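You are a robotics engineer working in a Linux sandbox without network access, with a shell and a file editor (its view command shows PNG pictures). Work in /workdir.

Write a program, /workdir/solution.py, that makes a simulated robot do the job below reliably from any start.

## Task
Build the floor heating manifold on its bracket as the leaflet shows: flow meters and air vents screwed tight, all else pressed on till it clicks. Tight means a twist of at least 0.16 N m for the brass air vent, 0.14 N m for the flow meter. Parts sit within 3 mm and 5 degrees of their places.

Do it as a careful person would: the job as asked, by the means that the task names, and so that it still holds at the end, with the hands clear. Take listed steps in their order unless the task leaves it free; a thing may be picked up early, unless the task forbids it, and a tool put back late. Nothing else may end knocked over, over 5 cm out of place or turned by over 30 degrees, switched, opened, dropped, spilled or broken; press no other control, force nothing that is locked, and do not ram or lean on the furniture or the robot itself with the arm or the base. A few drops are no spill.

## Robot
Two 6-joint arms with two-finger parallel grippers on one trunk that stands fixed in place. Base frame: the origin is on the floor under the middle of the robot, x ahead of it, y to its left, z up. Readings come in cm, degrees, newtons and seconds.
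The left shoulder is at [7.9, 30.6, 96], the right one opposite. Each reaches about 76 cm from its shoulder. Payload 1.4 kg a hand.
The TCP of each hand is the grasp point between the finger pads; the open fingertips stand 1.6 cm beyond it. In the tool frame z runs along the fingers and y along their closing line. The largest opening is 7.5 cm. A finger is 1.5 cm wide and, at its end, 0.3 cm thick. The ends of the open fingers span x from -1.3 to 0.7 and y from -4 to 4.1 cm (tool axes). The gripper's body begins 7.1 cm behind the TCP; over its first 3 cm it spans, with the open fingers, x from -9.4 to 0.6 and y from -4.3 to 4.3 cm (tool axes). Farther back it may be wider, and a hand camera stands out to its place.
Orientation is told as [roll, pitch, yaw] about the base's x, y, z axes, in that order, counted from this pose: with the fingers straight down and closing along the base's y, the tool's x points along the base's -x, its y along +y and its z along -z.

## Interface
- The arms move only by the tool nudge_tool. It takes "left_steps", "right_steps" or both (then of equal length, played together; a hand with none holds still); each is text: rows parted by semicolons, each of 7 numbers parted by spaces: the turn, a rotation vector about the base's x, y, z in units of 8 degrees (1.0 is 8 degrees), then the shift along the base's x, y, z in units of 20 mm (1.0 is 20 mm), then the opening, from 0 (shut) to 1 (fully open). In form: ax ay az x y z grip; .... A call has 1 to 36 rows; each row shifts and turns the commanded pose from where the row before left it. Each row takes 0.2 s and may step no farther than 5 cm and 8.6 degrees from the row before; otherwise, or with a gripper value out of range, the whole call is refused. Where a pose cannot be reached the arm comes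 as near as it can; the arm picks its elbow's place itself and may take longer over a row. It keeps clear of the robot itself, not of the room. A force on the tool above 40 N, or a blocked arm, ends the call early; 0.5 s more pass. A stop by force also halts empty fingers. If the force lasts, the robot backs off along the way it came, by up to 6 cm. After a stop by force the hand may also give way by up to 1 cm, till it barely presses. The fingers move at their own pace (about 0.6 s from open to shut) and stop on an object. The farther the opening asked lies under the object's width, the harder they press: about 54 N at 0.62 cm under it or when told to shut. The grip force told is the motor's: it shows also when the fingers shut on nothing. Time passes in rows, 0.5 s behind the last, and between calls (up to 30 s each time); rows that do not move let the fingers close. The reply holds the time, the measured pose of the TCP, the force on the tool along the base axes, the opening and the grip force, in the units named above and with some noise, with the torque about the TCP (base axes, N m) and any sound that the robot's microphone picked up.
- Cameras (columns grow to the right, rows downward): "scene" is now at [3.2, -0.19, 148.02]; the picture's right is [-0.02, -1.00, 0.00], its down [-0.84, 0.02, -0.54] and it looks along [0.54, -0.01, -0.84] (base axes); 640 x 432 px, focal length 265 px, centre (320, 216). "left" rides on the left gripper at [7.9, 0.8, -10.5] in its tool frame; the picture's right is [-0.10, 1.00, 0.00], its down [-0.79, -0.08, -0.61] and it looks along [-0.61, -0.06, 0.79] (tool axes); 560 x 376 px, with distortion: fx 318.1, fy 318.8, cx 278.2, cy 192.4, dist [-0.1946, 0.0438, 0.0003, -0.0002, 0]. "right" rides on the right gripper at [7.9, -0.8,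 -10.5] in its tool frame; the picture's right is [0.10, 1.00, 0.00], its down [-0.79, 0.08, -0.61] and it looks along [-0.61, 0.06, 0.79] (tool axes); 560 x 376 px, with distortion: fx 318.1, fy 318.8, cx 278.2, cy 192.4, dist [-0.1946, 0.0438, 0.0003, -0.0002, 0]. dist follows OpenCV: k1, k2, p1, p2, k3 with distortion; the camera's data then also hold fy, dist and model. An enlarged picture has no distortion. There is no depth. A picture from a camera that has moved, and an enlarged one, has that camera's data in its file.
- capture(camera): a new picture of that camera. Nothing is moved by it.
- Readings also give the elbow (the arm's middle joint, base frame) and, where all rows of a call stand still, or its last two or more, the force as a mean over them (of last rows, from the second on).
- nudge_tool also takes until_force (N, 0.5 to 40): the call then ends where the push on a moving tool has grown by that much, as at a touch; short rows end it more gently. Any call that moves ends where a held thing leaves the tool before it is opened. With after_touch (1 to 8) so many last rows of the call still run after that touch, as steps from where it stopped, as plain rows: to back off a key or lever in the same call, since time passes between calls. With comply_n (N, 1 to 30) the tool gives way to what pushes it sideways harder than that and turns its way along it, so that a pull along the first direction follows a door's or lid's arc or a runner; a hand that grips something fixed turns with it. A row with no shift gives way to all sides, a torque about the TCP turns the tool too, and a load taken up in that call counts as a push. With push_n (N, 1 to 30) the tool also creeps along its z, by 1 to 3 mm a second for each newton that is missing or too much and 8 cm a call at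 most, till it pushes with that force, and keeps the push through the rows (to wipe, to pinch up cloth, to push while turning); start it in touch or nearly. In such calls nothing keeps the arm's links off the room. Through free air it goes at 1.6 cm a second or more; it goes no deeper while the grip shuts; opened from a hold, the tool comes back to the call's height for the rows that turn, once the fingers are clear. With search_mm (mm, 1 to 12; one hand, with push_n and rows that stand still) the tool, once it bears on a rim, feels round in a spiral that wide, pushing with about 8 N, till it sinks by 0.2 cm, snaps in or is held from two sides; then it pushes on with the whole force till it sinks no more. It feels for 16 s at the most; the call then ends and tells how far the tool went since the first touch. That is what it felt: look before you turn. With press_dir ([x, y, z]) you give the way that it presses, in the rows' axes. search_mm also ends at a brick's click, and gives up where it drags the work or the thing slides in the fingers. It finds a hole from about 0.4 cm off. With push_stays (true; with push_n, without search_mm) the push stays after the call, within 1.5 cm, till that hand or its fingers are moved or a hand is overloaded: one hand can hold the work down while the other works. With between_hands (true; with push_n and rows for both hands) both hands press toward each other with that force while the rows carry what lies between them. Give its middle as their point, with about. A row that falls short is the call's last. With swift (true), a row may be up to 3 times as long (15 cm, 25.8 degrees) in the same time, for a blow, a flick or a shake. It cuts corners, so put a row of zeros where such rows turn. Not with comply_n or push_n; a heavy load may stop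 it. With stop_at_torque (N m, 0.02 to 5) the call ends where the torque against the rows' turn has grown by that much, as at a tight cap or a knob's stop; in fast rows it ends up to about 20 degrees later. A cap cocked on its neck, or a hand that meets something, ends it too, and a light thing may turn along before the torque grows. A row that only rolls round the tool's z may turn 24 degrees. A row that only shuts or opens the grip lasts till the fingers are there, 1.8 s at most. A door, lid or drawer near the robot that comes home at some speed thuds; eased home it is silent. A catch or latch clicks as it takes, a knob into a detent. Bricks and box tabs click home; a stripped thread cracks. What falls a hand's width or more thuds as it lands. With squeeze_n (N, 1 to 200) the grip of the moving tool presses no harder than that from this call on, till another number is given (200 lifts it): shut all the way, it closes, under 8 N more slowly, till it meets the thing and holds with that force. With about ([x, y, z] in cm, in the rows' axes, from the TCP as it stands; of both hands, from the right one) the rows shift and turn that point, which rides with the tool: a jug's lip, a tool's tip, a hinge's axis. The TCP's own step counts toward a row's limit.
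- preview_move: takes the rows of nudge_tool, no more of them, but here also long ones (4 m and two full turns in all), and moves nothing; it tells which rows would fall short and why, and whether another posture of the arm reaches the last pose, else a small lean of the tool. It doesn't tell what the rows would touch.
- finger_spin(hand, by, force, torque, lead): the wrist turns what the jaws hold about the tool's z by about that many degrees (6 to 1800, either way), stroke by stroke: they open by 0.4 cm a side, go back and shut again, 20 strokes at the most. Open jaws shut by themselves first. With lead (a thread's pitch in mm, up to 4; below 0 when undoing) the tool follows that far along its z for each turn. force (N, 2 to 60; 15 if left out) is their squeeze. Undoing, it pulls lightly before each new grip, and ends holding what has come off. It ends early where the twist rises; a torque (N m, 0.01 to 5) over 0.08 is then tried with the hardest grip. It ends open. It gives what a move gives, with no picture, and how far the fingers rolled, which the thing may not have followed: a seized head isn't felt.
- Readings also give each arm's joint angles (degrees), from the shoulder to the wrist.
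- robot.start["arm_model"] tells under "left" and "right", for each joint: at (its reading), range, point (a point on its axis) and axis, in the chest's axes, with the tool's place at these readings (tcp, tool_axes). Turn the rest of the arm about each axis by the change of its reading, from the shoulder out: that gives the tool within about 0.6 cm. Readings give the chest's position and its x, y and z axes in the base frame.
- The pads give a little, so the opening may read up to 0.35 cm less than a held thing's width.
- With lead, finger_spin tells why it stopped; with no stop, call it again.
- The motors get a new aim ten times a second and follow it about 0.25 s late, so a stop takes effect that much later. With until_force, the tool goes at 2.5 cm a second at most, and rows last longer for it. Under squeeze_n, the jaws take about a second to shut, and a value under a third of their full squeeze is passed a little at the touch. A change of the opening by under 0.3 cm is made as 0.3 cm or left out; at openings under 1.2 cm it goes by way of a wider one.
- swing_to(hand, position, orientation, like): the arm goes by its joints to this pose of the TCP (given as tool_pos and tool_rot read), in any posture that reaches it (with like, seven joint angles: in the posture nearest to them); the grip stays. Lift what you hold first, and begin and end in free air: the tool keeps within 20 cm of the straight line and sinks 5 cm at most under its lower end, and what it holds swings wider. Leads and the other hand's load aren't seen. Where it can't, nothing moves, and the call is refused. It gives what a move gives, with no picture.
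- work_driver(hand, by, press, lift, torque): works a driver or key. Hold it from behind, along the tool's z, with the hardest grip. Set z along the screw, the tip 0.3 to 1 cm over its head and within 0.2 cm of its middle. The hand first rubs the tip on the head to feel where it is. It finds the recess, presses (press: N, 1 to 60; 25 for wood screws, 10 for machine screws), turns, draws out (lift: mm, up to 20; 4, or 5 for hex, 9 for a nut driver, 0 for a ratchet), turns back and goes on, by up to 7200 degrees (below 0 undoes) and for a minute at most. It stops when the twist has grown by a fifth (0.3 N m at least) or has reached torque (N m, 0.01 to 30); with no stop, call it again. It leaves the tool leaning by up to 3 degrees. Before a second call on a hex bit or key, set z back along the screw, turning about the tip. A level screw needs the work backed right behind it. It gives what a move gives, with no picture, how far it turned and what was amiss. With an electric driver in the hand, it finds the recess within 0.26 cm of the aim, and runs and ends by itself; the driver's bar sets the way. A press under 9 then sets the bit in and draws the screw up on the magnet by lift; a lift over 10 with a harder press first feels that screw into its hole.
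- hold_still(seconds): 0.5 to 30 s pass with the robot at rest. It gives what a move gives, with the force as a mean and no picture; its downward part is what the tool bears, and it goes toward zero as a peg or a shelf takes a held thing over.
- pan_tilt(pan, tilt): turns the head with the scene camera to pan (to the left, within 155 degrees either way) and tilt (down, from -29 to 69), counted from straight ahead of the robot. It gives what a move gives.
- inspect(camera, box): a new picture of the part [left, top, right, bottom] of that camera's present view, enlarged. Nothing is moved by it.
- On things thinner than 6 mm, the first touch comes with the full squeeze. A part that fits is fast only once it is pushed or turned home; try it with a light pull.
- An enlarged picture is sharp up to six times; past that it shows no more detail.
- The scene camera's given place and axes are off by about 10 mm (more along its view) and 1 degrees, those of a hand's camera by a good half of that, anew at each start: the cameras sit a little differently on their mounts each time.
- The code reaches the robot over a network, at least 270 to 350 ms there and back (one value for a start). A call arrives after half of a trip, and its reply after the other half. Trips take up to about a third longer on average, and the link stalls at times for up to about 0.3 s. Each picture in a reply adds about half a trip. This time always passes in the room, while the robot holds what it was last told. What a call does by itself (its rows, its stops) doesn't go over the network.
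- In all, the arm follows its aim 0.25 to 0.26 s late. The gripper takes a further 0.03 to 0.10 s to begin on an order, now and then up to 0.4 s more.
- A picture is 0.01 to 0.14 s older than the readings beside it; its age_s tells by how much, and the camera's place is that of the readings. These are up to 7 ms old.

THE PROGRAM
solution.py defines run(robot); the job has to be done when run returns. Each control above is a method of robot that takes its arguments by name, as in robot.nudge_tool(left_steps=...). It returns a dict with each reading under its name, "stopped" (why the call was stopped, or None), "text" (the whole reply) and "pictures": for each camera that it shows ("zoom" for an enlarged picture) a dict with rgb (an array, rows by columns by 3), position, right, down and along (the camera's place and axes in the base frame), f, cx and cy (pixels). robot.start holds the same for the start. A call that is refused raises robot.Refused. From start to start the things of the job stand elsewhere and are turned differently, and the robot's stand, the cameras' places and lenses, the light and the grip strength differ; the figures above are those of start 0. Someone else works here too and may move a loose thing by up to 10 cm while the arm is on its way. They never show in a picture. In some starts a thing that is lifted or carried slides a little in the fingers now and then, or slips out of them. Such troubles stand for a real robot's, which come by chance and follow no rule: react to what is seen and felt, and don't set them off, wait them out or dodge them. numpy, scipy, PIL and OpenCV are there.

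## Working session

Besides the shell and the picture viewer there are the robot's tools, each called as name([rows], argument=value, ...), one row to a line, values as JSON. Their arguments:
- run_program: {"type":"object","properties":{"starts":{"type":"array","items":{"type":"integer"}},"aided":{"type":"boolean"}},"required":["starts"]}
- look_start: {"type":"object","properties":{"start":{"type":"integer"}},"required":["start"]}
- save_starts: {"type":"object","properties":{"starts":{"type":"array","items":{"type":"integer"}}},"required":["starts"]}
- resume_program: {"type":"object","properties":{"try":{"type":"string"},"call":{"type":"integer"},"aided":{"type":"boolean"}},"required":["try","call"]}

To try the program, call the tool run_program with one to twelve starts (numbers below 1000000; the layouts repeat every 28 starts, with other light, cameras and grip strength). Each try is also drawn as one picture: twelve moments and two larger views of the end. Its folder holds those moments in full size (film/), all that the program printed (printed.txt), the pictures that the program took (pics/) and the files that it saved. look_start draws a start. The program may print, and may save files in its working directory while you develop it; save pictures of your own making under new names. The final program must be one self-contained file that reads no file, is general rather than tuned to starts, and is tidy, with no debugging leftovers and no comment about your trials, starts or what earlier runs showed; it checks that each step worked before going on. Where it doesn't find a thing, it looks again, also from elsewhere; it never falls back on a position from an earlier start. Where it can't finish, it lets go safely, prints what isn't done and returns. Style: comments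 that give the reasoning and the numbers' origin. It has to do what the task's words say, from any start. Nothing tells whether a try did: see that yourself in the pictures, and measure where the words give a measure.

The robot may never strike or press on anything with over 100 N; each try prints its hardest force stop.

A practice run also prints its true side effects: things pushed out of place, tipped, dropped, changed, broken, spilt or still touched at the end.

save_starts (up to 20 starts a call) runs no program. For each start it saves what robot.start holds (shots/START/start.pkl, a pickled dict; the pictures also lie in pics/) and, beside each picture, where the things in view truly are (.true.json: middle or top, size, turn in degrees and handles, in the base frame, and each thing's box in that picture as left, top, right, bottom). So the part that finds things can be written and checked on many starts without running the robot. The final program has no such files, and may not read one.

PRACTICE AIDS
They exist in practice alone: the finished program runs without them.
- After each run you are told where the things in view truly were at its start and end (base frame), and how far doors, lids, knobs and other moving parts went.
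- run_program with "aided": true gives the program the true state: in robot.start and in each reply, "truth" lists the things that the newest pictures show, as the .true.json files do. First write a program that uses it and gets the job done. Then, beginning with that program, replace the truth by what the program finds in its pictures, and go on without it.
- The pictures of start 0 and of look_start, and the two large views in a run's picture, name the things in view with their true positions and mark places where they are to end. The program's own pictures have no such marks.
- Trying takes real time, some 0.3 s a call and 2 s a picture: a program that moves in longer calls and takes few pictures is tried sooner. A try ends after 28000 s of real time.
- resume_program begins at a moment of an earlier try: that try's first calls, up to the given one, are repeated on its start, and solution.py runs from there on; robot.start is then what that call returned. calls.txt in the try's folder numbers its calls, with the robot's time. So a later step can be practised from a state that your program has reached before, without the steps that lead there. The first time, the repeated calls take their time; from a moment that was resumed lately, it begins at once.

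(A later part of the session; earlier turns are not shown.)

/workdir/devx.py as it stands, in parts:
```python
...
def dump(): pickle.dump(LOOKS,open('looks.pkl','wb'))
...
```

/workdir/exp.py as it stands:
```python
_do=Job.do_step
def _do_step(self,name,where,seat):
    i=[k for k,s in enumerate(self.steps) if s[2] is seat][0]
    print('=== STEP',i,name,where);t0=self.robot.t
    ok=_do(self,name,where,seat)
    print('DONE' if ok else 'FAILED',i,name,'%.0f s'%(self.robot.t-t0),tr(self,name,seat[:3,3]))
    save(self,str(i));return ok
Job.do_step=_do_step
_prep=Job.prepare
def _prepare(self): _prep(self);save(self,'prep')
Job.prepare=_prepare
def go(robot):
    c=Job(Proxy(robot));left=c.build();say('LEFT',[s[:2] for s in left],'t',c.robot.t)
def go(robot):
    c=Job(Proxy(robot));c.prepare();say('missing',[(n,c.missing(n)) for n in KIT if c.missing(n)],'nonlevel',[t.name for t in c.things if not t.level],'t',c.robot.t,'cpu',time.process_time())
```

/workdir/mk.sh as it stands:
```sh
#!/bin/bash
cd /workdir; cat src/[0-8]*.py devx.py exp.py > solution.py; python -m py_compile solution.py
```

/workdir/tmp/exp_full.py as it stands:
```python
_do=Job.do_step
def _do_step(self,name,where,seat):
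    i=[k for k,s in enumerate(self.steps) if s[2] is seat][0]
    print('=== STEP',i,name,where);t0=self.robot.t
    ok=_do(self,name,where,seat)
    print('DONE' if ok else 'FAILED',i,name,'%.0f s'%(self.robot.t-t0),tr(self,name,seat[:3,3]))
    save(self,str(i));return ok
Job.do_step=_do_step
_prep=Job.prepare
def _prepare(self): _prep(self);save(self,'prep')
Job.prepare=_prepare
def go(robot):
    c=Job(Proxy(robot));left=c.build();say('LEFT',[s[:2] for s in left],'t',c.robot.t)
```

run_program(starts=[1,11,13], aided=true)

```text
start 1: the program crashed; ended at 0 s after 0 calls; force stops 0; side effects: none; picture: runs/029_start1/film.png
truly, at the start (base frame, cm): red flow bar middle [53.3, 22.6, 78.3], turned 10.0 degrees; blue return bar middle [54.7, 14.7, 78.3], turned 10.0 degrees; flow meter middle [65.4, -30.2, 78.6], turned -86.0 degrees; flow meter middle [65.8, -36.1, 78.6], turned -86.0 degrees; flow meter middle [66.2, -42.1, 78.6], turned -86.0 degrees; red locking collar middle [40.6, 3.2, 74.9], turned -101.0 degrees; red locking collar middle [42.8, -4.1, 74.9], turned -114.0 degrees; red locking collar middle [42.6, -11.0, 74.9], turned -109.0 degrees; brass air vent middle [59.4, -30.6, 78.3], turned -86.0 degrees; brass air vent middle [60.2, -42.5, 78.3], turned -86.0 degrees; white valve head middle [42.2, -22.3, 76.7], turned -60.0 degrees; white valve head middle [43.1, -33.1, 76.7], turned -110.0 degrees; white valve head middle [43.5, -40.4, 76.7], turned -86.0 degrees; red thermometer middle [52.9, -31.0, 75.8], turned -86.0 degrees; blue thermometer middle [53.7, -43.0, 75.8], turned -86.0 degrees; bar rest middle [54.7, 18.8, 75.3], turned -80.0 degrees
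truly, at the end (base frame, cm): red flow bar middle [53.3, 22.6, 78.3], turned 10.0 degrees; blue return bar middle [54.7, 14.7, 78.3], turned 10.0 degrees; flow meter middle [65.4, -30.2, 78.6], turned -86.0 degrees; flow meter middle [65.8, -36.1, 78.6], turned -86.0 degrees; flow meter middle [66.2, -42.1, 78.6], turned -86.0 degrees; red locking collar middle [40.6, 3.2, 74.9], turned -101.0 degrees; red locking collar middle [42.8, -4.1, 74.9], turned -114.0 degrees; red locking collar middle [42.6, -11.0, 74.9], turned -109.0 degrees; brass air vent middle [59.4, -30.6, 78.3], turned -86.0 degrees; brass air vent middle [60.2, -42.5, 78.3], turned -86.0 degrees; white valve head middle [42.2, -22.3, 76.7], turned -60.0 degrees; white valve head middle [43.1, -33.1, 76.7], turned -110.0 degrees; white valve head middle [43.5, -40.4, 76.7], turned -86.0 degrees; red thermometer middle [52.9, -31.0, 75.8], turned -86.0 degrees; blue thermometer middle [53.7, -43.0, 75.8], turned -86.0 degrees; bar rest middle [54.7, 18.8, 75.3], turned -80.0 degrees
Traceback (most recent call last):
  File "solution.py", line 2036, in run
    left = Job(robot).build()
  File "solution.py", line 2023, in build
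    self.prepare()
    ~~~~~~~~~~~~^^
  File "solution.py", line 2136, in _prepare
    def _prepare(self): _prep(self);save(self,'prep')
                        ~~~~~^^^^^^
  File "solution.py", line 1855, in prepare
    self.calibrate_mount(arm)
    ~~~~~~~~~~~~~~~~~~~~^^^^^
  File "solution.py", line 1260, in calibrate_mount
    self.note('mount', fit.support, fit.x)
    ~~~~~~~~~^^^^^^^^^^^^^^^^^^^^^^^^^^^^^
  File "solution.py", line 2058, in _note
    def _note(self,*w): print('[%d %.0f]'%(self.robot.n,self.robot.t),*[round(float(x),2) if isinstance(x,(float,np.floating)) else x for x in w])
                              ~~~~~~~~~~~^~~~~~~~~~~~~~~~~~~~~~~~~~~~
TypeError: %d format: a real number is required, not function

start 11: the program crashed; ended at 0 s after 0 calls; force stops 0; side effects: none; picture: runs/029_start11/film.png
truly, at the start (base frame, cm): red flow bar middle [46.1, 24.1, 78.3], turned 21.0 degrees; blue return bar middle [49.0, 16.6, 78.3], turned 21.0 degrees; flow meter middle [58.6, -26.8, 78.6], turned -94.0 degrees; flow meter middle [58.2, -32.8, 78.6], turned -94.0 degrees; flow meter middle [57.9, -38.7, 78.6], turned -94.0 degrees; red locking collar middle [40.6, 3.5, 74.9], turned -59.0 degrees; red locking collar middle [40.3, -6.7, 74.9], turned -96.0 degrees; red locking collar middle [37.8, -13.7, 74.9], turned -86.0 degrees; brass air vent middle [52.6, -26.4, 78.3], turned -94.0 degrees; brass air vent middle [51.9, -38.4, 78.3], turned -94.0 degrees; white valve head middle [35.5, -22.5, 76.7], turned -78.0 degrees; white valve head middle [38.6, -33.6, 76.7], turned -79.0 degrees; white valve head middle [38.0, -43.7, 76.7], turned -79.0 degrees; red thermometer middle [46.1, -26.0, 75.8], turned -94.0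 degrees; blue thermometer middle [45.4, -37.9, 75.8], turned -94.0 degrees; bar rest middle [48.3, 20.7, 75.3], turned -69.0 degrees
truly, at the end (base frame, cm): red flow bar middle [46.1, 24.1, 78.3], turned 21.0 degrees; blue return bar middle [49.0, 16.6, 78.3], turned 21.0 degrees; flow meter middle [58.6, -26.8, 78.6], turned -94.0 degrees; flow meter middle [58.2, -32.8, 78.6], turned -94.0 degrees; flow meter middle [57.9, -38.7, 78.6], turned -94.0 degrees; red locking collar middle [40.6, 3.5, 74.9], turned -59.0 degrees; red locking collar middle [40.3, -6.7, 74.9], turned -96.0 degrees; red locking collar middle [37.8, -13.7, 74.9], turned -86.0 degrees; brass air vent middle [52.6, -26.4, 78.3], turned -94.0 degrees; brass air vent middle [51.9, -38.4, 78.3], turned -94.0 degrees; white valve head middle [35.5, -22.5, 76.7], turned -78.0 degrees; white valve head middle [38.6, -33.6, 76.7], turned -79.0 degrees; white valve head middle [38.0, -43.7, 76.7], turned -79.0 degrees; red thermometer middle [46.1, -26.0, 75.8], turned -94.0 degrees; blue thermometer middle [45.4, -37.9, 75.8], turned -94.0 degrees; bar rest middle [48.3, 20.7, 75.3], turned -69.0 degrees
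Traceback (most recent call last):
  File "solution.py", line 2036, in run
    left = Job(robot).build()
  File "solution.py", line 2023, in build
    self.prepare()
    ~~~~~~~~~~~~^^
  File "solution.py", line 2136, in _prepare
    def _prepare(self): _prep(self);save(self,'prep')
                        ~~~~~^^^^^^
  File "solution.py", line 1855, in prepare
    self.calibrate_mount(arm)
    ~~~~~~~~~~~~~~~~~~~~^^^^^
  File "solution.py", line 1260, in calibrate_mount
    self.note('mount', fit.support, fit.x)
    ~~~~~~~~~^^^^^^^^^^^^^^^^^^^^^^^^^^^^^
  File "solution.py", line 2058, in _note
    def _note(self,*w): print('[%d %.0f]'%(self.robot.n,self.robot.t),*[round(float(x),2) if isinstance(x,(float,np.floating)) else x for x in w])
                              ~~~~~~~~~~~^~~~~~~~~~~~~~~~~~~~~~~~~~~~
TypeError: %d format: a real number is required, not function

start 13: the program crashed; ended at 0 s after 0 calls; force stops 0; side effects: none; picture: runs/029_start13/film.png
truly, at the start (base frame, cm): red flow bar middle [52.4, 23.5, 78.3], turned 18.0 degrees; blue return bar middle [54.9, 15.9, 78.3], turned 18.0 degrees; flow meter middle [67.1, -28.8, 78.6], turned -102.0 degrees; flow meter middle [65.9, -34.7, 78.6], turned -102.0 degrees; flow meter middle [64.6, -40.6, 78.6], turned -102.0 degrees; red locking collar middle [45.0, 3.7, 74.9], turned -67.0 degrees; red locking collar middle [44.6, -7.7, 74.9], turned -82.0 degrees; red locking collar middle [44.3, -2.4, 74.9], turned -92.0 degrees; brass air vent middle [61.2, -27.6, 78.3], turned -102.0 degrees; brass air vent middle [58.8, -39.3, 78.3], turned -102.0 degrees; white valve head middle [40.3, -20.1, 76.7], turned -74.0 degrees; white valve head middle [45.4, -26.4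, 76.7], turned -94.0 degrees; white valve head middle [41.7, -40.3, 76.7], turned -66.0 degrees; red thermometer middle [54.9, -26.2, 75.8], turned -102.0 degrees; blue thermometer middle [52.4, -38.0, 75.8], turned -102.0 degrees; drilled parts block middle [59.8, -33.4, 75.1], turned -102.0 degrees
truly, at the end (base frame, cm): red flow bar middle [52.4, 23.5, 78.3], turned 18.0 degrees; blue return bar middle [54.9, 15.9, 78.3], turned 18.0 degrees; flow meter middle [67.1, -28.8, 78.6], turned -102.0 degrees; flow meter middle [65.9, -34.7, 78.6], turned -102.0 degrees; flow meter middle [64.6, -40.6, 78.6], turned -102.0 degrees; red locking collar middle [45.0, 3.7, 74.9], turned -67.0 degrees; red locking collar middle [44.6, -7.7, 74.9], turned -82.0 degrees; red locking collar middle [44.3, -2.4, 74.9], turned -92.0 degrees; brass air vent middle [61.2, -27.6, 78.3], turned -102.0 degrees; brass air vent middle [58.8, -39.3, 78.3], turned -102.0 degrees; white valve head middle [40.3, -20.1, 76.7], turned -74.0 degrees; white valve head middle [45.4, -26.4, 76.7], turned -94.0 degrees; white valve head middle [41.7, -40.3, 76.7], turned -66.0 degrees; red thermometer middle [54.9, -26.2, 75.8], turned -102.0 degrees; blue thermometer middle [52.4, -38.0, 75.8], turned -102.0 degrees; drilled parts block middle [59.8, -33.4, 75.1], turned -102.0 degrees
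Traceback (most recent call last):
  File "solution.py", line 2036, in run
    left = Job(robot).build()
  File "solution.py", line 2023, in build
    self.prepare()
    ~~~~~~~~~~~~^^
  File "solution.py", line 2136, in _prepare
    def _prepare(self): _prep(self);save(self,'prep')
                        ~~~~~^^^^^^
  File "solution.py", line 1855, in prepare
    self.calibrate_mount(arm)
    ~~~~~~~~~~~~~~~~~~~~^^^^^
  File "solution.py", line 1260, in calibrate_mount
    self.note('mount', fit.support, fit.x)
    ~~~~~~~~~^^^^^^^^^^^^^^^^^^^^^^^^^^^^^
  File "solution.py", line 2058, in _note
    def _note(self,*w): print('[%d %.0f]'%(self.robot.n,self.robot.t),*[round(float(x),2) if isinstance(x,(float,np.floating)) else x for x in w])
                              ~~~~~~~~~~~^~~~~~~~~~~~~~~~~~~~~~~~~~~~
TypeError: %d format: a real number is required, not function
```

```bash
cd /workdir && cat >> devx.py <<'EOF'
def run(robot):
    try: go(robot)
    finally: dump()
EOF
./mk.sh
```

```text
(no output)
```

run_program(starts=[11,13], aided=true)

```text
start 11: the program ran to its end; ended at 46 s after 23 calls; force stops 0; side effects: none; picture: runs/030_start11/film.png
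truly, at the start (base frame, cm): red flow bar middle [46.1, 24.1, 78.3], turned 21.0 degrees; blue return bar middle [49.0, 16.6, 78.3], turned 21.0 degrees; flow meter middle [58.6, -26.8, 78.6], turned -94.0 degrees; flow meter middle [58.2, -32.8, 78.6], turned -94.0 degrees; flow meter middle [57.9, -38.7, 78.6], turned -94.0 degrees; red locking collar middle [40.6, 3.5, 74.9], turned -59.0 degrees; red locking collar middle [40.3, -6.7, 74.9], turned -96.0 degrees; red locking collar middle [37.8, -13.7, 74.9], turned -86.0 degrees; brass air vent middle [52.6, -26.4, 78.3], turned -94.0 degrees; brass air vent middle [51.9, -38.4, 78.3], turned -94.0 degrees; white valve head middle [35.5, -22.5, 76.7], turned -78.0 degrees; white valve head middle [38.6, -33.6, 76.7], turned -79.0 degrees; white valve head middle [38.0, -43.7, 76.7], turned -79.0 degrees; red thermometer middle [46.1, -26.0, 75.8], turned -94.0 degrees; blue thermometer middle [45.4, -37.9, 75.8], turned -94.0 degrees; bar rest middle [48.3, 20.7, 75.3], turned -69.0 degrees
truly, at the end (base frame, cm): red flow bar middle [46.1, 24.1, 78.3], turned 21.0 degrees; blue return bar middle [49.0, 16.6, 78.3], turned 21.0 degrees; flow meter middle [58.6, -26.8, 78.6], turned -94.0 degrees; flow meter middle [58.2, -32.8, 78.6], turned -94.0 degrees; flow meter middle [57.9, -38.7, 78.6], turned -94.0 degrees; red locking collar middle [40.6, 3.5, 74.9], turned -59.0 degrees; red locking collar middle [40.3, -6.7, 74.9], turned -96.0 degrees; red locking collar middle [37.8, -13.7, 74.9], turned -86.0 degrees; brass air vent middle [52.6, -26.4, 78.3], turned -94.0 degrees; brass air vent middle [51.9, -38.4, 78.3], turned -94.0 degrees; white valve head middle [35.5, -22.5, 76.7], turned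 -78.0 degrees; white valve head middle [38.6, -33.6, 76.7], turned -79.0 degrees; white valve head middle [38.0, -43.7, 76.7], turned -79.0 degrees; red thermometer middle [46.1, -26.0, 75.8], turned -94.0 degrees; blue thermometer middle [45.4, -37.9, 75.8], turned -94.0 degrees; bar rest middle [48.3, 20.7, 75.3], turned -69.0 degrees
missing [] nonlevel ['bracket', 'rest'] t 44.3 cpu 27.380494276

start 13: the program ran to its end; ended at 47 s after 23 calls; force stops 0; side effects: none; picture: runs/030_start13/film.png
truly, at the start (base frame, cm): red flow bar middle [52.4, 23.5, 78.3], turned 18.0 degrees; blue return bar middle [54.9, 15.9, 78.3], turned 18.0 degrees; flow meter middle [67.1, -28.8, 78.6], turned -102.0 degrees; flow meter middle [65.9, -34.7, 78.6], turned -102.0 degrees; flow meter middle [64.6, -40.6, 78.6], turned -102.0 degrees; red locking collar middle [45.0, 3.7, 74.9], turned -67.0 degrees; red locking collar middle [44.6, -7.7, 74.9], turned -82.0 degrees; red locking collar middle [44.3, -2.4, 74.9], turned -92.0 degrees; brass air vent middle [61.2, -27.6, 78.3], turned -102.0 degrees; brass air vent middle [58.8, -39.3, 78.3], turned -102.0 degrees; white valve head middle [40.3, -20.1, 76.7], turned -74.0 degrees; white valve head middle [45.4, -26.4, 76.7], turned -94.0 degrees; white valve head middle [41.7, -40.3, 76.7], turned -66.0 degrees; red thermometer middle [54.9, -26.2, 75.8], turned -102.0 degrees; blue thermometer middle [52.4, -38.0, 75.8], turned -102.0 degrees; drilled parts block middle [59.8, -33.4, 75.1], turned -102.0 degrees
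truly, at the end (base frame, cm): red flow bar middle [52.4, 23.5, 78.3], turned 18.0 degrees; blue return bar middle [54.9, 15.9, 78.3], turned 18.0 degrees; flow meter middle [67.1, -28.8, 78.6], turned -102.0 degrees; flow meter middle [65.9, -34.7, 78.6], turned -102.0 degrees; flow meter middle [64.6, -40.6, 78.6], turned -102.0 degrees; red locking collar middle [45.0, 3.7, 74.9], turned -67.0 degrees; red locking collar middle [44.6, -7.7, 74.9], turned -82.0 degrees; red locking collar middle [44.3, -2.4, 74.9], turned -92.0 degrees; brass air vent middle [61.2, -27.6, 78.3], turned -102.0 degrees; brass air vent middle [58.8, -39.3, 78.3], turned -102.0 degrees; white valve head middle [40.3, -20.1, 76.7], turned -74.0 degrees; white valve head middle [45.4, -26.4, 76.7], turned -94.0 degrees; white valve head middle [41.7, -40.3, 76.7], turned -66.0 degrees; red thermometer middle [54.9, -26.2, 75.8], turned -102.0 degrees; blue thermometer middle [52.4, -38.0, 75.8], turned -102.0 degrees; bar rest middle [54.4, 20.0, 75.3], turned -72.0 degrees
missing [] nonlevel ['bracket', 'rest'] t 45.4 cpu 26.43795152
```

```bash
cd /workdir && cut -c1-150 runs/030_start11/log.txt | head -30; cp tmp/exp_full.py exp.py; ./mk.sh; rm -rf tmp/src_031; cp -r src tmp/src_031
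```

```text
[0 0] mount 0.9 [-0.22 -0.06  1.2  -0.12  0.35  0.85]
[1 2] mount 0.95 [-0.08 -0.28  0.06 -0.21  0.22  0.26]
[5 6] bracket [np.float64(0.9006782039983092), np.float64(0.36560733402739637), np.float64(0.2371211404507283)]
[8 13]   hand 0.74 900 [-1.31 -0.55  1.42  0.96 -6.06 -1.99]
[10 17]   hand 0.68 846 [ 0.05  0.23 -0.1   0.   -0.17  0.09]
[12 21]   hand 0.74 646 [ 0.02  0.    0.05 -0.09 -0.17 -0.32]
[15 31]   hand 0.82 890 [-0.87 -0.07 -0.39 -2.22  1.05 -1.37]
[17 35]   hand 0.79 818 [0.01 0.26 0.1  0.14 0.61 0.25]
[19 39]   hand 0.83 622 [-0.06  0.05 -0.02  0.    0.21  0.13]
[23 44] found blue bar 0.8 [48.63 17.46] 110.78
[23 44] found red bar 0.76 [45.79 24.94] 110.72
[23 44] found block 0.8 [ 51.1  -31.78] -3.51
[23 44] found blue thermometer 0.83 [ 44.56 -37.45] 0.0
[23 44] found red thermometer 0.83 [ 45.31 -25.46] 0.0
[23 44] found valve head 0.75 [ 37.71 -33.04] 0.0
[23 44] found valve head 0.74 [ 37.11 -43.21] -0.0
[23 44] found valve head 0.69 [ 34.59 -22.02] -0.0
[23 44] found air vent 0.85 [ 50.95 -37.76] -0.0
[23 44] found air vent 0.83 [ 51.68 -25.79] -0.0
[23 44] found collar 0.84 [ 36.82 -13.15] -0.0
[23 44] found collar 0.79 [39.28 -6.14] 0.0
[23 44] found collar 0.77 [39.54  4.05] -0.0
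[23 44] found flow meter 0.72 [ 57.34 -32.17] 0.0
[23 44] found flow meter 0.67 [ 57.71 -26.18] 0.0
[23 44] found flow meter 0.64 [ 56.98 -38.15] 0.0
CHECKPOINT prep 23
missing [] nonlevel ['bracket', 'rest'] t 44.3 cpu 27.380494276
```

run_program(starts=[0,1,3,6,11,13,15,16], aided=true)

```text
start 0: the program ran to its end; ended at 1718 s after 829 calls; force stops 0; side effects: none; picture: runs/031_start0/film.png
truly, at the start (base frame, cm): red flow bar middle [49.3, 28.2, 78.3], turned 23.0 degrees; blue return bar middle [52.4, 20.8, 78.3], turned 23.0 degrees; flow meter middle [68.7, -28.8, 78.6], turned -97.0 degrees; flow meter middle [68.0, -34.7, 78.6], turned -97.0 degrees; flow meter middle [67.2, -40.7, 78.6], turned -97.0 degrees; red locking collar middle [45.2, 4.8, 74.9], turned -81.0 degrees; red locking collar middle [41.5, -7.4, 74.9], turned -108.0 degrees; red locking collar middle [44.7, -14.5, 74.9], turned -66.0 degrees; brass air vent middle [62.7, -28.1, 78.3], turned -97.0 degrees; brass air vent middle [61.3, -40.0, 78.3], turned -97.0 degrees; white valve head middle [44.8, -20.9, 76.7], turned -63.0 degrees; white valve head middle [46.9, -34.9, 76.7], turned -100.0 degrees; white valve head middle [43.7, -44.6, 76.7], turned -88.0 degrees; red thermometer middle [56.2, -27.3, 75.8], turned -97.0 degrees; blue thermometer middle [54.8, -39.2, 75.8], turned -97.0 degrees; bar rest middle [51.5, 24.8, 75.3], turned -67.0 degrees
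truly, at the end (base frame, cm): red flow bar middle [62.5, -5.8, 84.3], turned -90.0 degrees; blue return bar middle [52.5, -5.8, 80.3], turned -90.0 degrees; flow meter middle [62.5, -12.0, 89.0], turned -72.0 degrees; flow meter middle [62.5, -6.5, 89.0], turned -42.0 degrees; flow meter middle [62.5, -1.0, 89.0], turned -67.0 degrees; red locking collar middle [62.5, -1.0, 87.9], turned -103.0 degrees; red locking collar middle [62.5, -12.0, 87.9], turned -102.0 degrees; red locking collar middle [62.5, -6.5, 87.9], turned -36.0 degrees; brass air vent middle [52.4, -18.3, 84.7], turned -62.0 degrees; brass air vent middle [62.5, -18.3, 88.7], turned -74.0 degrees; white valve head middle [52.6, -1.0, 84.8], turned -26.0 degrees; white valve head middle [52.5, -12.0, 84.8], turned -11.0 degrees; white valve head middle [52.5, -6.5, 84.9], turned -13.0 degrees; red thermometer middle [62.5, 5.3, 87.5], turned -96.0 degrees; blue thermometer middle [52.6, 5.3, 83.5], turned -97.0 degrees; bar rest middle [51.5, 24.8, 75.3], turned -67.0 degrees
LEFT [] t 1718.0

start 1: the program ran to its end; ended at 1949 s after 901 calls; force stops 0; side effects: none; picture: runs/031_start1/film.png
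truly, at the start (base frame, cm): red flow bar middle [53.3, 22.6, 78.3], turned 10.0 degrees; blue return bar middle [54.7, 14.7, 78.3], turned 10.0 degrees; flow meter middle [65.4, -30.2, 78.6], turned -86.0 degrees; flow meter middle [65.8, -36.1, 78.6], turned -86.0 degrees; flow meter middle [66.2, -42.1, 78.6], turned -86.0 degrees; red locking collar middle [40.6, 3.2, 74.9], turned -101.0 degrees; red locking collar middle [42.8, -4.1, 74.9], turned -114.0 degrees; red locking collar middle [42.6, -11.0, 74.9], turned -109.0 degrees; brass air vent middle [59.4, -30.6, 78.3], turned -86.0 degrees; brass air vent middle [60.2, -42.5, 78.3], turned -86.0 degrees; white valve head middle [42.2, -22.3, 76.7], turned -60.0 degrees; white valve head middle [43.1, -33.1, 76.7], turned -110.0 degrees; white valve head middle [43.5, -40.4, 76.7], turned -86.0 degrees; red thermometer middle [52.9, -31.0, 75.8], turned -86.0 degrees; blue thermometer middle [53.7, -43.0, 75.8], turned -86.0 degrees; bar rest middle [54.7, 18.8, 75.3], turned -80.0 degrees
truly, at the end (base frame, cm): red flow bar middle [62.5, -5.8, 84.3], turned -90.0 degrees; blue return bar middle [52.5, -5.8, 80.3], turned -90.0 degrees; flow meter middle [62.5, -1.0, 89.0], turned -56.0 degrees; flow meter middle [62.5, -6.5, 89.0], turned -19.0 degrees; flow meter middle [62.5, -12.0, 89.0], turned -72.0 degrees; red locking collar middle [62.5, -12.0, 87.9], turned -111.0 degrees; red locking collar middle [62.5, -6.5, 87.9], turned -93.0 degrees; red locking collar middle [62.5, -1.0, 87.9], turned -73.0 degrees; brass air vent middle [62.4, -18.3, 88.7], turned -87.0 degrees; brass air vent middle [52.5, -18.3, 84.7], turned -70.0 degrees; white valve head middle [52.5, -1.0, 84.8], turned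 29.0 degrees; white valve head middle [52.6, -6.4, 84.9], turned -21.0 degrees; white valve head middle [52.5, -12.0, 84.8], turned 3.0 degrees; red thermometer middle [62.6, 5.3, 87.5], turned -80.0 degrees; blue thermometer middle [52.5, 5.3, 83.5], turned -95.0 degrees; drilled parts block middle [59.6, -36.6, 75.1], turned -86.0 degrees
LEFT [] t 1948.5

start 3: the program ran to its end; ended at 1801 s after 822 calls; force stops 0; side effects: none; picture: runs/031_start3/film.png
truly, at the start (base frame, cm): red flow bar middle [51.9, 24.3, 78.3], turned 2.0 degrees; blue return bar middle [52.2, 16.3, 78.3], turned 2.0 degrees; flow meter middle [59.1, -31.5, 78.6], turned -75.0 degrees; flow meter middle [60.7, -37.3, 78.6], turned -75.0 degrees; flow meter middle [62.2, -43.0, 78.6], turned -75.0 degrees; red locking collar middle [40.1, 1.6, 74.9], turned -99.0 degrees; red locking collar middle [40.2, -7.5, 74.9], turned -72.0 degrees; red locking collar middle [39.7, -15.8, 74.9], turned -67.0 degrees; brass air vent middle [53.3, -33.0, 78.3], turned -75.0 degrees; brass air vent middle [56.4, -44.6, 78.3], turned -75.0 degrees; white valve head middle [35.7, -22.1, 76.7], turned -92.0 degrees; white valve head middle [38.9, -29.1, 76.7], turned -70.0 degrees; white valve head middle [36.6, -39.1, 76.7], turned -72.0 degrees; red thermometer middle [47.0, -34.7, 75.8], turned -75.0 degrees; blue thermometer middle [50.2, -46.3, 75.8], turned -75.0 degrees; bar rest middle [52.8, 20.4, 75.3], turned -88.0 degrees
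truly, at the end (base frame, cm): red flow bar middle [57.5, -5.8, 84.3], turned -90.0 degrees; blue return bar middle [47.5, -5.8, 80.3], turned -90.0 degrees; flow meter middle [57.5, -6.5, 89.0], turned -12.0 degrees; flow meter middle [57.5, -1.0, 89.0], turned 51.0 degrees; flow meter middle [57.5, -12.0, 89.0], turned -8.0 degrees; red locking collar middle [57.5, -1.0, 87.9], turned -127.0 degrees; red locking collar middle [57.5, -12.0, 87.9], turned -73.0 degrees; red locking collar middle [57.5, -6.5, 87.9], turned -29.0 degrees; brass air vent middle [57.6, -18.3, 88.7], turned -74.0 degrees; brass air vent middle [47.5, -18.3, 84.7], turned -77.0 degrees; white valve head middle [47.5, -6.5, 84.8], turned -107.0 degrees; white valve head middle [47.5, -12.0, 84.8], turned 19.0 degrees; white valve head middle [47.5, -1.0, 84.8], turned -20.0 degrees; red thermometer middle [57.4, 5.3, 87.5], turned -60.0 degrees; blue thermometer middle [47.5, 5.3, 83.5], turned -83.0 degrees; drilled parts block middle [54.6, -38.9, 75.1], turned -75.0 degrees
LEFT [] t 1800.7

start 6: the program ran to its end; ended at 1863 s after 870 calls; force stops 0; side effects: none; picture: runs/031_start6/film.png
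truly, at the start (base frame, cm): red flow bar middle [55.5, 31.1, 78.3], turned -5.0 degrees; blue return bar middle [54.8, 23.1, 78.3], turned -5.0 degrees; flow meter middle [68.9, -24.3, 78.6], turned -94.0 degrees; flow meter middle [68.5, -30.3, 78.6], turned -94.0 degrees; flow meter middle [68.0, -36.3, 78.6], turned -94.0 degrees; red locking collar middle [41.7, 4.5, 74.9], turned -114.0 degrees; red locking collar middle [45.9, -1.7, 74.9], turned -81.0 degrees; red locking collar middle [42.1, -12.8, 74.9], turned -69.0 degrees; brass air vent middle [62.9, -23.9, 78.3], turned -94.0 degrees; brass air vent middle [62.0, -35.8, 78.3], turned -94.0 degrees; white valve head middle [41.3, -20.8, 76.7], turned -81.0 degrees; white valve head middle [48.1, -29.2, 76.7], turned -70.0 degrees; white valve head middle [41.3, -39.6, 76.7], turned -79.0 degrees; red thermometer middle [56.5, -23.4, 75.8], turned -94.0 degrees; blue thermometer middle [55.5, -35.3, 75.8], turned -94.0 degrees; bar rest middle [55.9, 27.1, 75.3], turned -95.0 degrees
truly, at the end (base frame, cm): red flow bar middle [62.5, -0.8, 84.3], turned -90.0 degrees; blue return bar middle [52.5, -0.8, 80.3], turned -90.0 degrees; flow meter middle [62.5, -7.0, 89.0], turned -55.0 degrees; flow meter middle [62.5, -1.5, 89.0], turned -26.0 degrees; flow meter middle [62.5, 4.0, 89.0], turned -57.0 degrees; red locking collar middle [62.5, 4.0, 87.9], turned -99.0 degrees; red locking collar middle [62.5, -7.0, 87.9], turned -74.0 degrees; red locking collar middle [62.5, -1.5, 87.9], turned -33.0 degrees; brass air vent middle [52.5, -13.3, 84.7], turned -26.0 degrees; brass air vent middle [62.5, -13.3, 88.7], turned -64.0 degrees; white valve head middle [52.5, -1.5, 84.8], turned -7.0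 degrees; white valve head middle [52.5, -7.0, 84.8], turned 20.0 degrees; white valve head middle [52.5, 4.0, 84.8], turned -43.0 degrees; red thermometer middle [62.5, 10.3, 87.5], turned -57.0 degrees; blue thermometer middle [52.5, 10.3, 83.5], turned -95.0 degrees; bar rest middle [55.9, 27.1, 75.3], turned -95.0 degrees
LEFT [] t 1862.9

start 11: the program ran to its end; ended at 1818 s after 857 calls; force stops 0; side effects: none; picture: runs/031_start11/film.png
truly, at the start (base frame, cm): red flow bar middle [46.1, 24.1, 78.3], turned 21.0 degrees; blue return bar middle [49.0, 16.6, 78.3], turned 21.0 degrees; flow meter middle [58.6, -26.8, 78.6], turned -94.0 degrees; flow meter middle [58.2, -32.8, 78.6], turned -94.0 degrees; flow meter middle [57.9, -38.7, 78.6], turned -94.0 degrees; red locking collar middle [40.6, 3.5, 74.9], turned -59.0 degrees; red locking collar middle [40.3, -6.7, 74.9], turned -96.0 degrees; red locking collar middle [37.8, -13.7, 74.9], turned -86.0 degrees; brass air vent middle [52.6, -26.4, 78.3], turned -94.0 degrees; brass air vent middle [51.9, -38.4, 78.3], turned -94.0 degrees; white valve head middle [35.5, -22.5, 76.7], turned -78.0 degrees; white valve head middle [38.6, -33.6, 76.7], turned -79.0 degrees; white valve head middle [38.0, -43.7, 76.7], turned -79.0 degrees; red thermometer middle [46.1, -26.0, 75.8], turned -94.0 degrees; blue thermometer middle [45.4, -37.9, 75.8], turned -94.0 degrees; bar rest middle [48.3, 20.7, 75.3], turned -69.0 degrees
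truly, at the end (base frame, cm): red flow bar middle [57.5, -5.8, 84.3], turned -90.0 degrees; blue return bar middle [47.5, -5.8, 80.3], turned -90.0 degrees; flow meter middle [57.5, -12.0, 89.0], turned -92.0 degrees; flow meter middle [57.5, -1.0, 89.0], turned -14.0 degrees; flow meter middle [57.5, -6.5, 89.0], turned -87.0 degrees; red locking collar middle [57.5, -12.0, 87.9], turned -60.0 degrees; red locking collar middle [57.5, -6.5, 87.9], turned -95.0 degrees; red locking collar middle [57.5, -1.0, 87.9], turned -63.0 degrees; brass air vent middle [47.5, -18.3, 84.7], turned -108.0 degrees; brass air vent middle [57.6, -18.3, 88.7], turned -89.0 degrees; white valve head middle [47.5, -6.5, 84.9], turned -4.0 degrees; white valve head middle [47.5, -12.0, 84.8], turned 10.0 degrees; white valve head middle [47.5, -1.0, 84.9], turned -28.0 degrees; red thermometer middle [57.4, 5.3, 87.5], turned -86.0 degrees; blue thermometer middle [47.6, 5.3, 83.5], turned -102.0 degrees; bar rest middle [48.3, 20.7, 75.3], turned -69.0 degrees
LEFT [] t 1817.4

start 13: the program ran to its end; ended at 1844 s after 905 calls; force stops 0; side effects: none; picture: runs/031_start13/film.png
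truly, at the start (base frame, cm): red flow bar middle [52.4, 23.5, 78.3], turned 18.0 degrees; blue return bar middle [54.9, 15.9, 78.3], turned 18.0 degrees; flow meter middle [67.1, -28.8, 78.6], turned -102.0 degrees; flow meter middle [65.9, -34.7, 78.6], turned -102.0 degrees; flow meter middle [64.6, -40.6, 78.6], turned -102.0 degrees; red locking collar middle [45.0, 3.7, 74.9], turned -67.0 degrees; red locking collar middle [44.6, -7.7, 74.9], turned -82.0 degrees; red locking collar middle [44.3, -2.4, 74.9], turned -92.0 degrees; brass air vent middle [61.2, -27.6, 78.3], turned -102.0 degrees; brass air vent middle [58.8, -39.3, 78.3], turned -102.0 degrees; white valve head middle [40.3, -20.1, 76.7], turned -74.0 degrees; white valve head middle [45.4, -26.4, 76.7], turned -94.0 degrees; white valve head middle [41.7, -40.3, 76.7], turned -66.0 degrees; red thermometer middle [54.9, -26.2, 75.8], turned -102.0 degrees; blue thermometer middle [52.4, -38.0, 75.8], turned -102.0 degrees; drilled parts block middle [59.8, -33.4, 75.1], turned -102.0 degrees
truly, at the end (base frame, cm): red flow bar middle [62.5, -5.8, 84.3], turned -90.0 degrees; blue return bar middle [52.5, -5.8, 80.3], turned -90.0 degrees; flow meter middle [62.5, -12.0, 89.0], turned -49.0 degrees; flow meter middle [62.5, -6.5, 89.0], turned -39.0 degrees; flow meter middle [62.5, -1.0, 89.0], turned -73.0 degrees; red locking collar middle [62.5, -1.0, 87.9], turned -60.0 degrees; red locking collar middle [62.5, -6.5, 87.9], turned -82.0 degrees; red locking collar middle [62.5, -12.0, 87.9], turned -108.0 degrees; brass air vent middle [52.4, -18.3, 84.7], turned -86.0 degrees; brass air vent middle [62.5, -18.3, 88.7], turned -91.0 degrees; white valve head middle [52.6,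 -1.0, 84.9], turned -75.0 degrees; white valve head middle [52.5, -12.0, 84.8], turned -79.0 degrees; white valve head middle [52.5, -6.5, 84.8], turned 24.0 degrees; red thermometer middle [62.5, 5.3, 87.5], turned -94.0 degrees; blue thermometer middle [52.6, 5.3, 83.5], turned -94.0 degrees; bar rest middle [54.4, 19.9, 75.3], turned -72.0 degrees
LEFT [] t 1843.3

start 15: the program ran to its end; ended at 995 s after 472 calls; force stops 0; side effects: none; picture: runs/031_start15/film.png
truly, at the start (base frame, cm): red flow bar middle [52.2, 30.7, 78.3], turned -5.0 degrees; blue return bar middle [51.5, 22.8, 78.3], turned -5.0 degrees; flow meter middle [64.9, -29.6, 78.6], turned -97.0 degrees; flow meter middle [64.2, -35.6, 78.6], turned -97.0 degrees; flow meter middle [63.5, -41.5, 78.6], turned -97.0 degrees; red locking collar middle [42.0, 7.5, 74.9], turned -73.0 degrees; red locking collar middle [45.9, 0.3, 74.9], turned -85.0 degrees; red locking collar middle [42.2, -8.1, 74.9], turned -93.0 degrees; brass air vent middle [58.9, -28.9, 78.3], turned -97.0 degrees; brass air vent middle [57.5, -40.8, 78.3], turned -97.0 degrees; white valve head middle [53.1, -20.3, 76.7], turned -58.0 degrees; white valve head middle [40.8, -27.6, 76.7], turned -107.0 degrees; white valve head middle [43.6, -35.9, 76.7], turned -77.0 degrees; red thermometer middle [52.5, -28.2, 75.8], turned -97.0 degrees; blue thermometer middle [51.1, -40.1, 75.8], turned -97.0 degrees; bar rest middle [52.6, 26.7, 75.3], turned -95.0 degrees
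truly, at the end (base frame, cm): red flow bar middle [62.5, -0.8, 84.3], turned -90.0 degrees; blue return bar middle [52.5, -0.7, 80.3], turned -90.0 degrees; flow meter middle [62.5, -7.0, 89.0], turned -42.0 degrees; flow meter middle [62.5, -1.5, 89.0], turned -29.0 degrees; flow meter middle [62.5, 4.0, 89.0], turned -67.0 degrees; red locking collar middle [42.0, 7.5, 74.9], turned -73.0 degrees; red locking collar middle [45.9, 0.3, 74.9], turned -85.0 degrees; red locking collar middle [42.2, -8.1, 74.9], turned -93.0 degrees; brass air vent middle [58.9, -28.9, 78.3], turned -97.0 degrees; brass air vent middle [62.6, -13.3, 89.2], turned -157.0 degrees; white valve head middle [53.1, -20.3, 76.7], turned -58.0 degrees; white valve head middle [40.8, -27.6, 76.7], turned -107.0 degrees; white valve head middle [43.6, -35.9, 76.7], turned -77.0 degrees; red thermometer middle [52.5, -28.2, 75.8], turned -97.0 degrees; blue thermometer middle [51.1, -40.1, 75.8], turned -97.0 degrees; wiring chart middle [84.0, -24.0, 87.2], turned 90.0 degrees
LEFT [('air vent', 'red bar'), ('air vent', 'blue bar'), ('collar', 'left meter'), ('collar', 'middle meter'), ('collar', 'right meter'), ('valve head', 'left boss'), ('valve head', 'middle boss'), ('valve head', 'right boss'), ('red thermometer', 'red bar'), ('blue thermometer', 'blue bar')] t 994.9

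start 16: the program ran to its end; ended at 481 s after 189 calls; force stops 0; side effects: none; picture: runs/031_start16/film.png
truly, at the start (base frame, cm): red flow bar middle [53.8, 36.1, 78.3], turned 10.0 degrees; blue return bar middle [55.1, 28.2, 78.3], turned 10.0 degrees; flow meter middle [66.5, -24.9, 78.6], turned -101.0 degrees; flow meter middle [65.4, -30.8, 78.6], turned -101.0 degrees; flow meter middle [64.3, -36.7, 78.6], turned -101.0 degrees; red locking collar middle [43.8, 7.3, 74.9], turned -94.0 degrees; red locking collar middle [44.2, -2.6, 74.9], turned -64.0 degrees; red locking collar middle [40.7, -9.8, 74.9], turned -65.0 degrees; brass air vent middle [60.6, -23.7, 78.3], turned -101.0 degrees; brass air vent middle [58.4, -35.5, 78.3], turned -101.0 degrees; white valve head middle [42.4, -20.2, 76.7], turned -108.0 degrees; white valve head middle [41.6, -29.8, 76.7], turned -70.0 degrees; white valve head middle [42.1, -36.0, 76.7], turned -89.0 degrees; red thermometer middle [54.3, -22.5, 75.8], turned -101.0 degrees; blue thermometer middle [52.0, -34.3, 75.8], turned -101.0 degrees; drilled parts block middle [59.3, -29.6, 75.1], turned -101.0 degrees
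truly, at the end (base frame, cm): red flow bar middle [62.6, -0.4, 85.2], turned -90.0 degrees; blue return bar middle [52.5, -0.7, 80.3], turned -90.0 degrees; flow meter middle [66.5, -24.9, 78.6], turned -101.0 degrees; flow meter middle [65.4, -30.8, 78.6], turned -101.0 degrees; flow meter middle [64.3, -36.7, 78.6], turned -101.0 degrees; red locking collar middle [43.8, 7.3, 74.9], turned -94.0 degrees; red locking collar middle [44.2, -2.6, 74.9], turned -64.0 degrees; red locking collar middle [40.7, -9.8, 74.9], turned -65.0 degrees; brass air vent middle [60.6, -23.7, 78.3], turned -101.0 degrees; brass air vent middle [58.4, -35.5, 78.3], turned -101.0 degrees; white valve head middle [42.4, -20.2, 76.7], turned -108.0 degrees; white valve head middle [41.6, -29.8, 76.7], turned -70.0 degrees; white valve head middle [42.1, -36.0, 76.7], turned -89.0 degrees; red thermometer middle [54.3, -22.5, 75.8], turned -101.0 degrees; blue thermometer middle [52.0, -34.3, 75.8], turned -101.0 degrees; bar rest middle [55.2, 32.3, 75.3], turned -80.0 degrees
LEFT [('red bar', 'rear rail'), ('flow meter', 'left socket'), ('flow meter', 'middle socket'), ('flow meter', 'right socket'), ('air vent', 'red bar'), ('air vent', 'blue bar'), ('collar', 'left meter'), ('collar', 'middle meter'), ('collar', 'right meter'), ('valve head', 'left boss'), ('valve head', 'middle boss'), ('valve head', 'right boss'), ('red thermometer', 'red bar'), ('blue thermometer', 'blue bar')] t 481.1
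```

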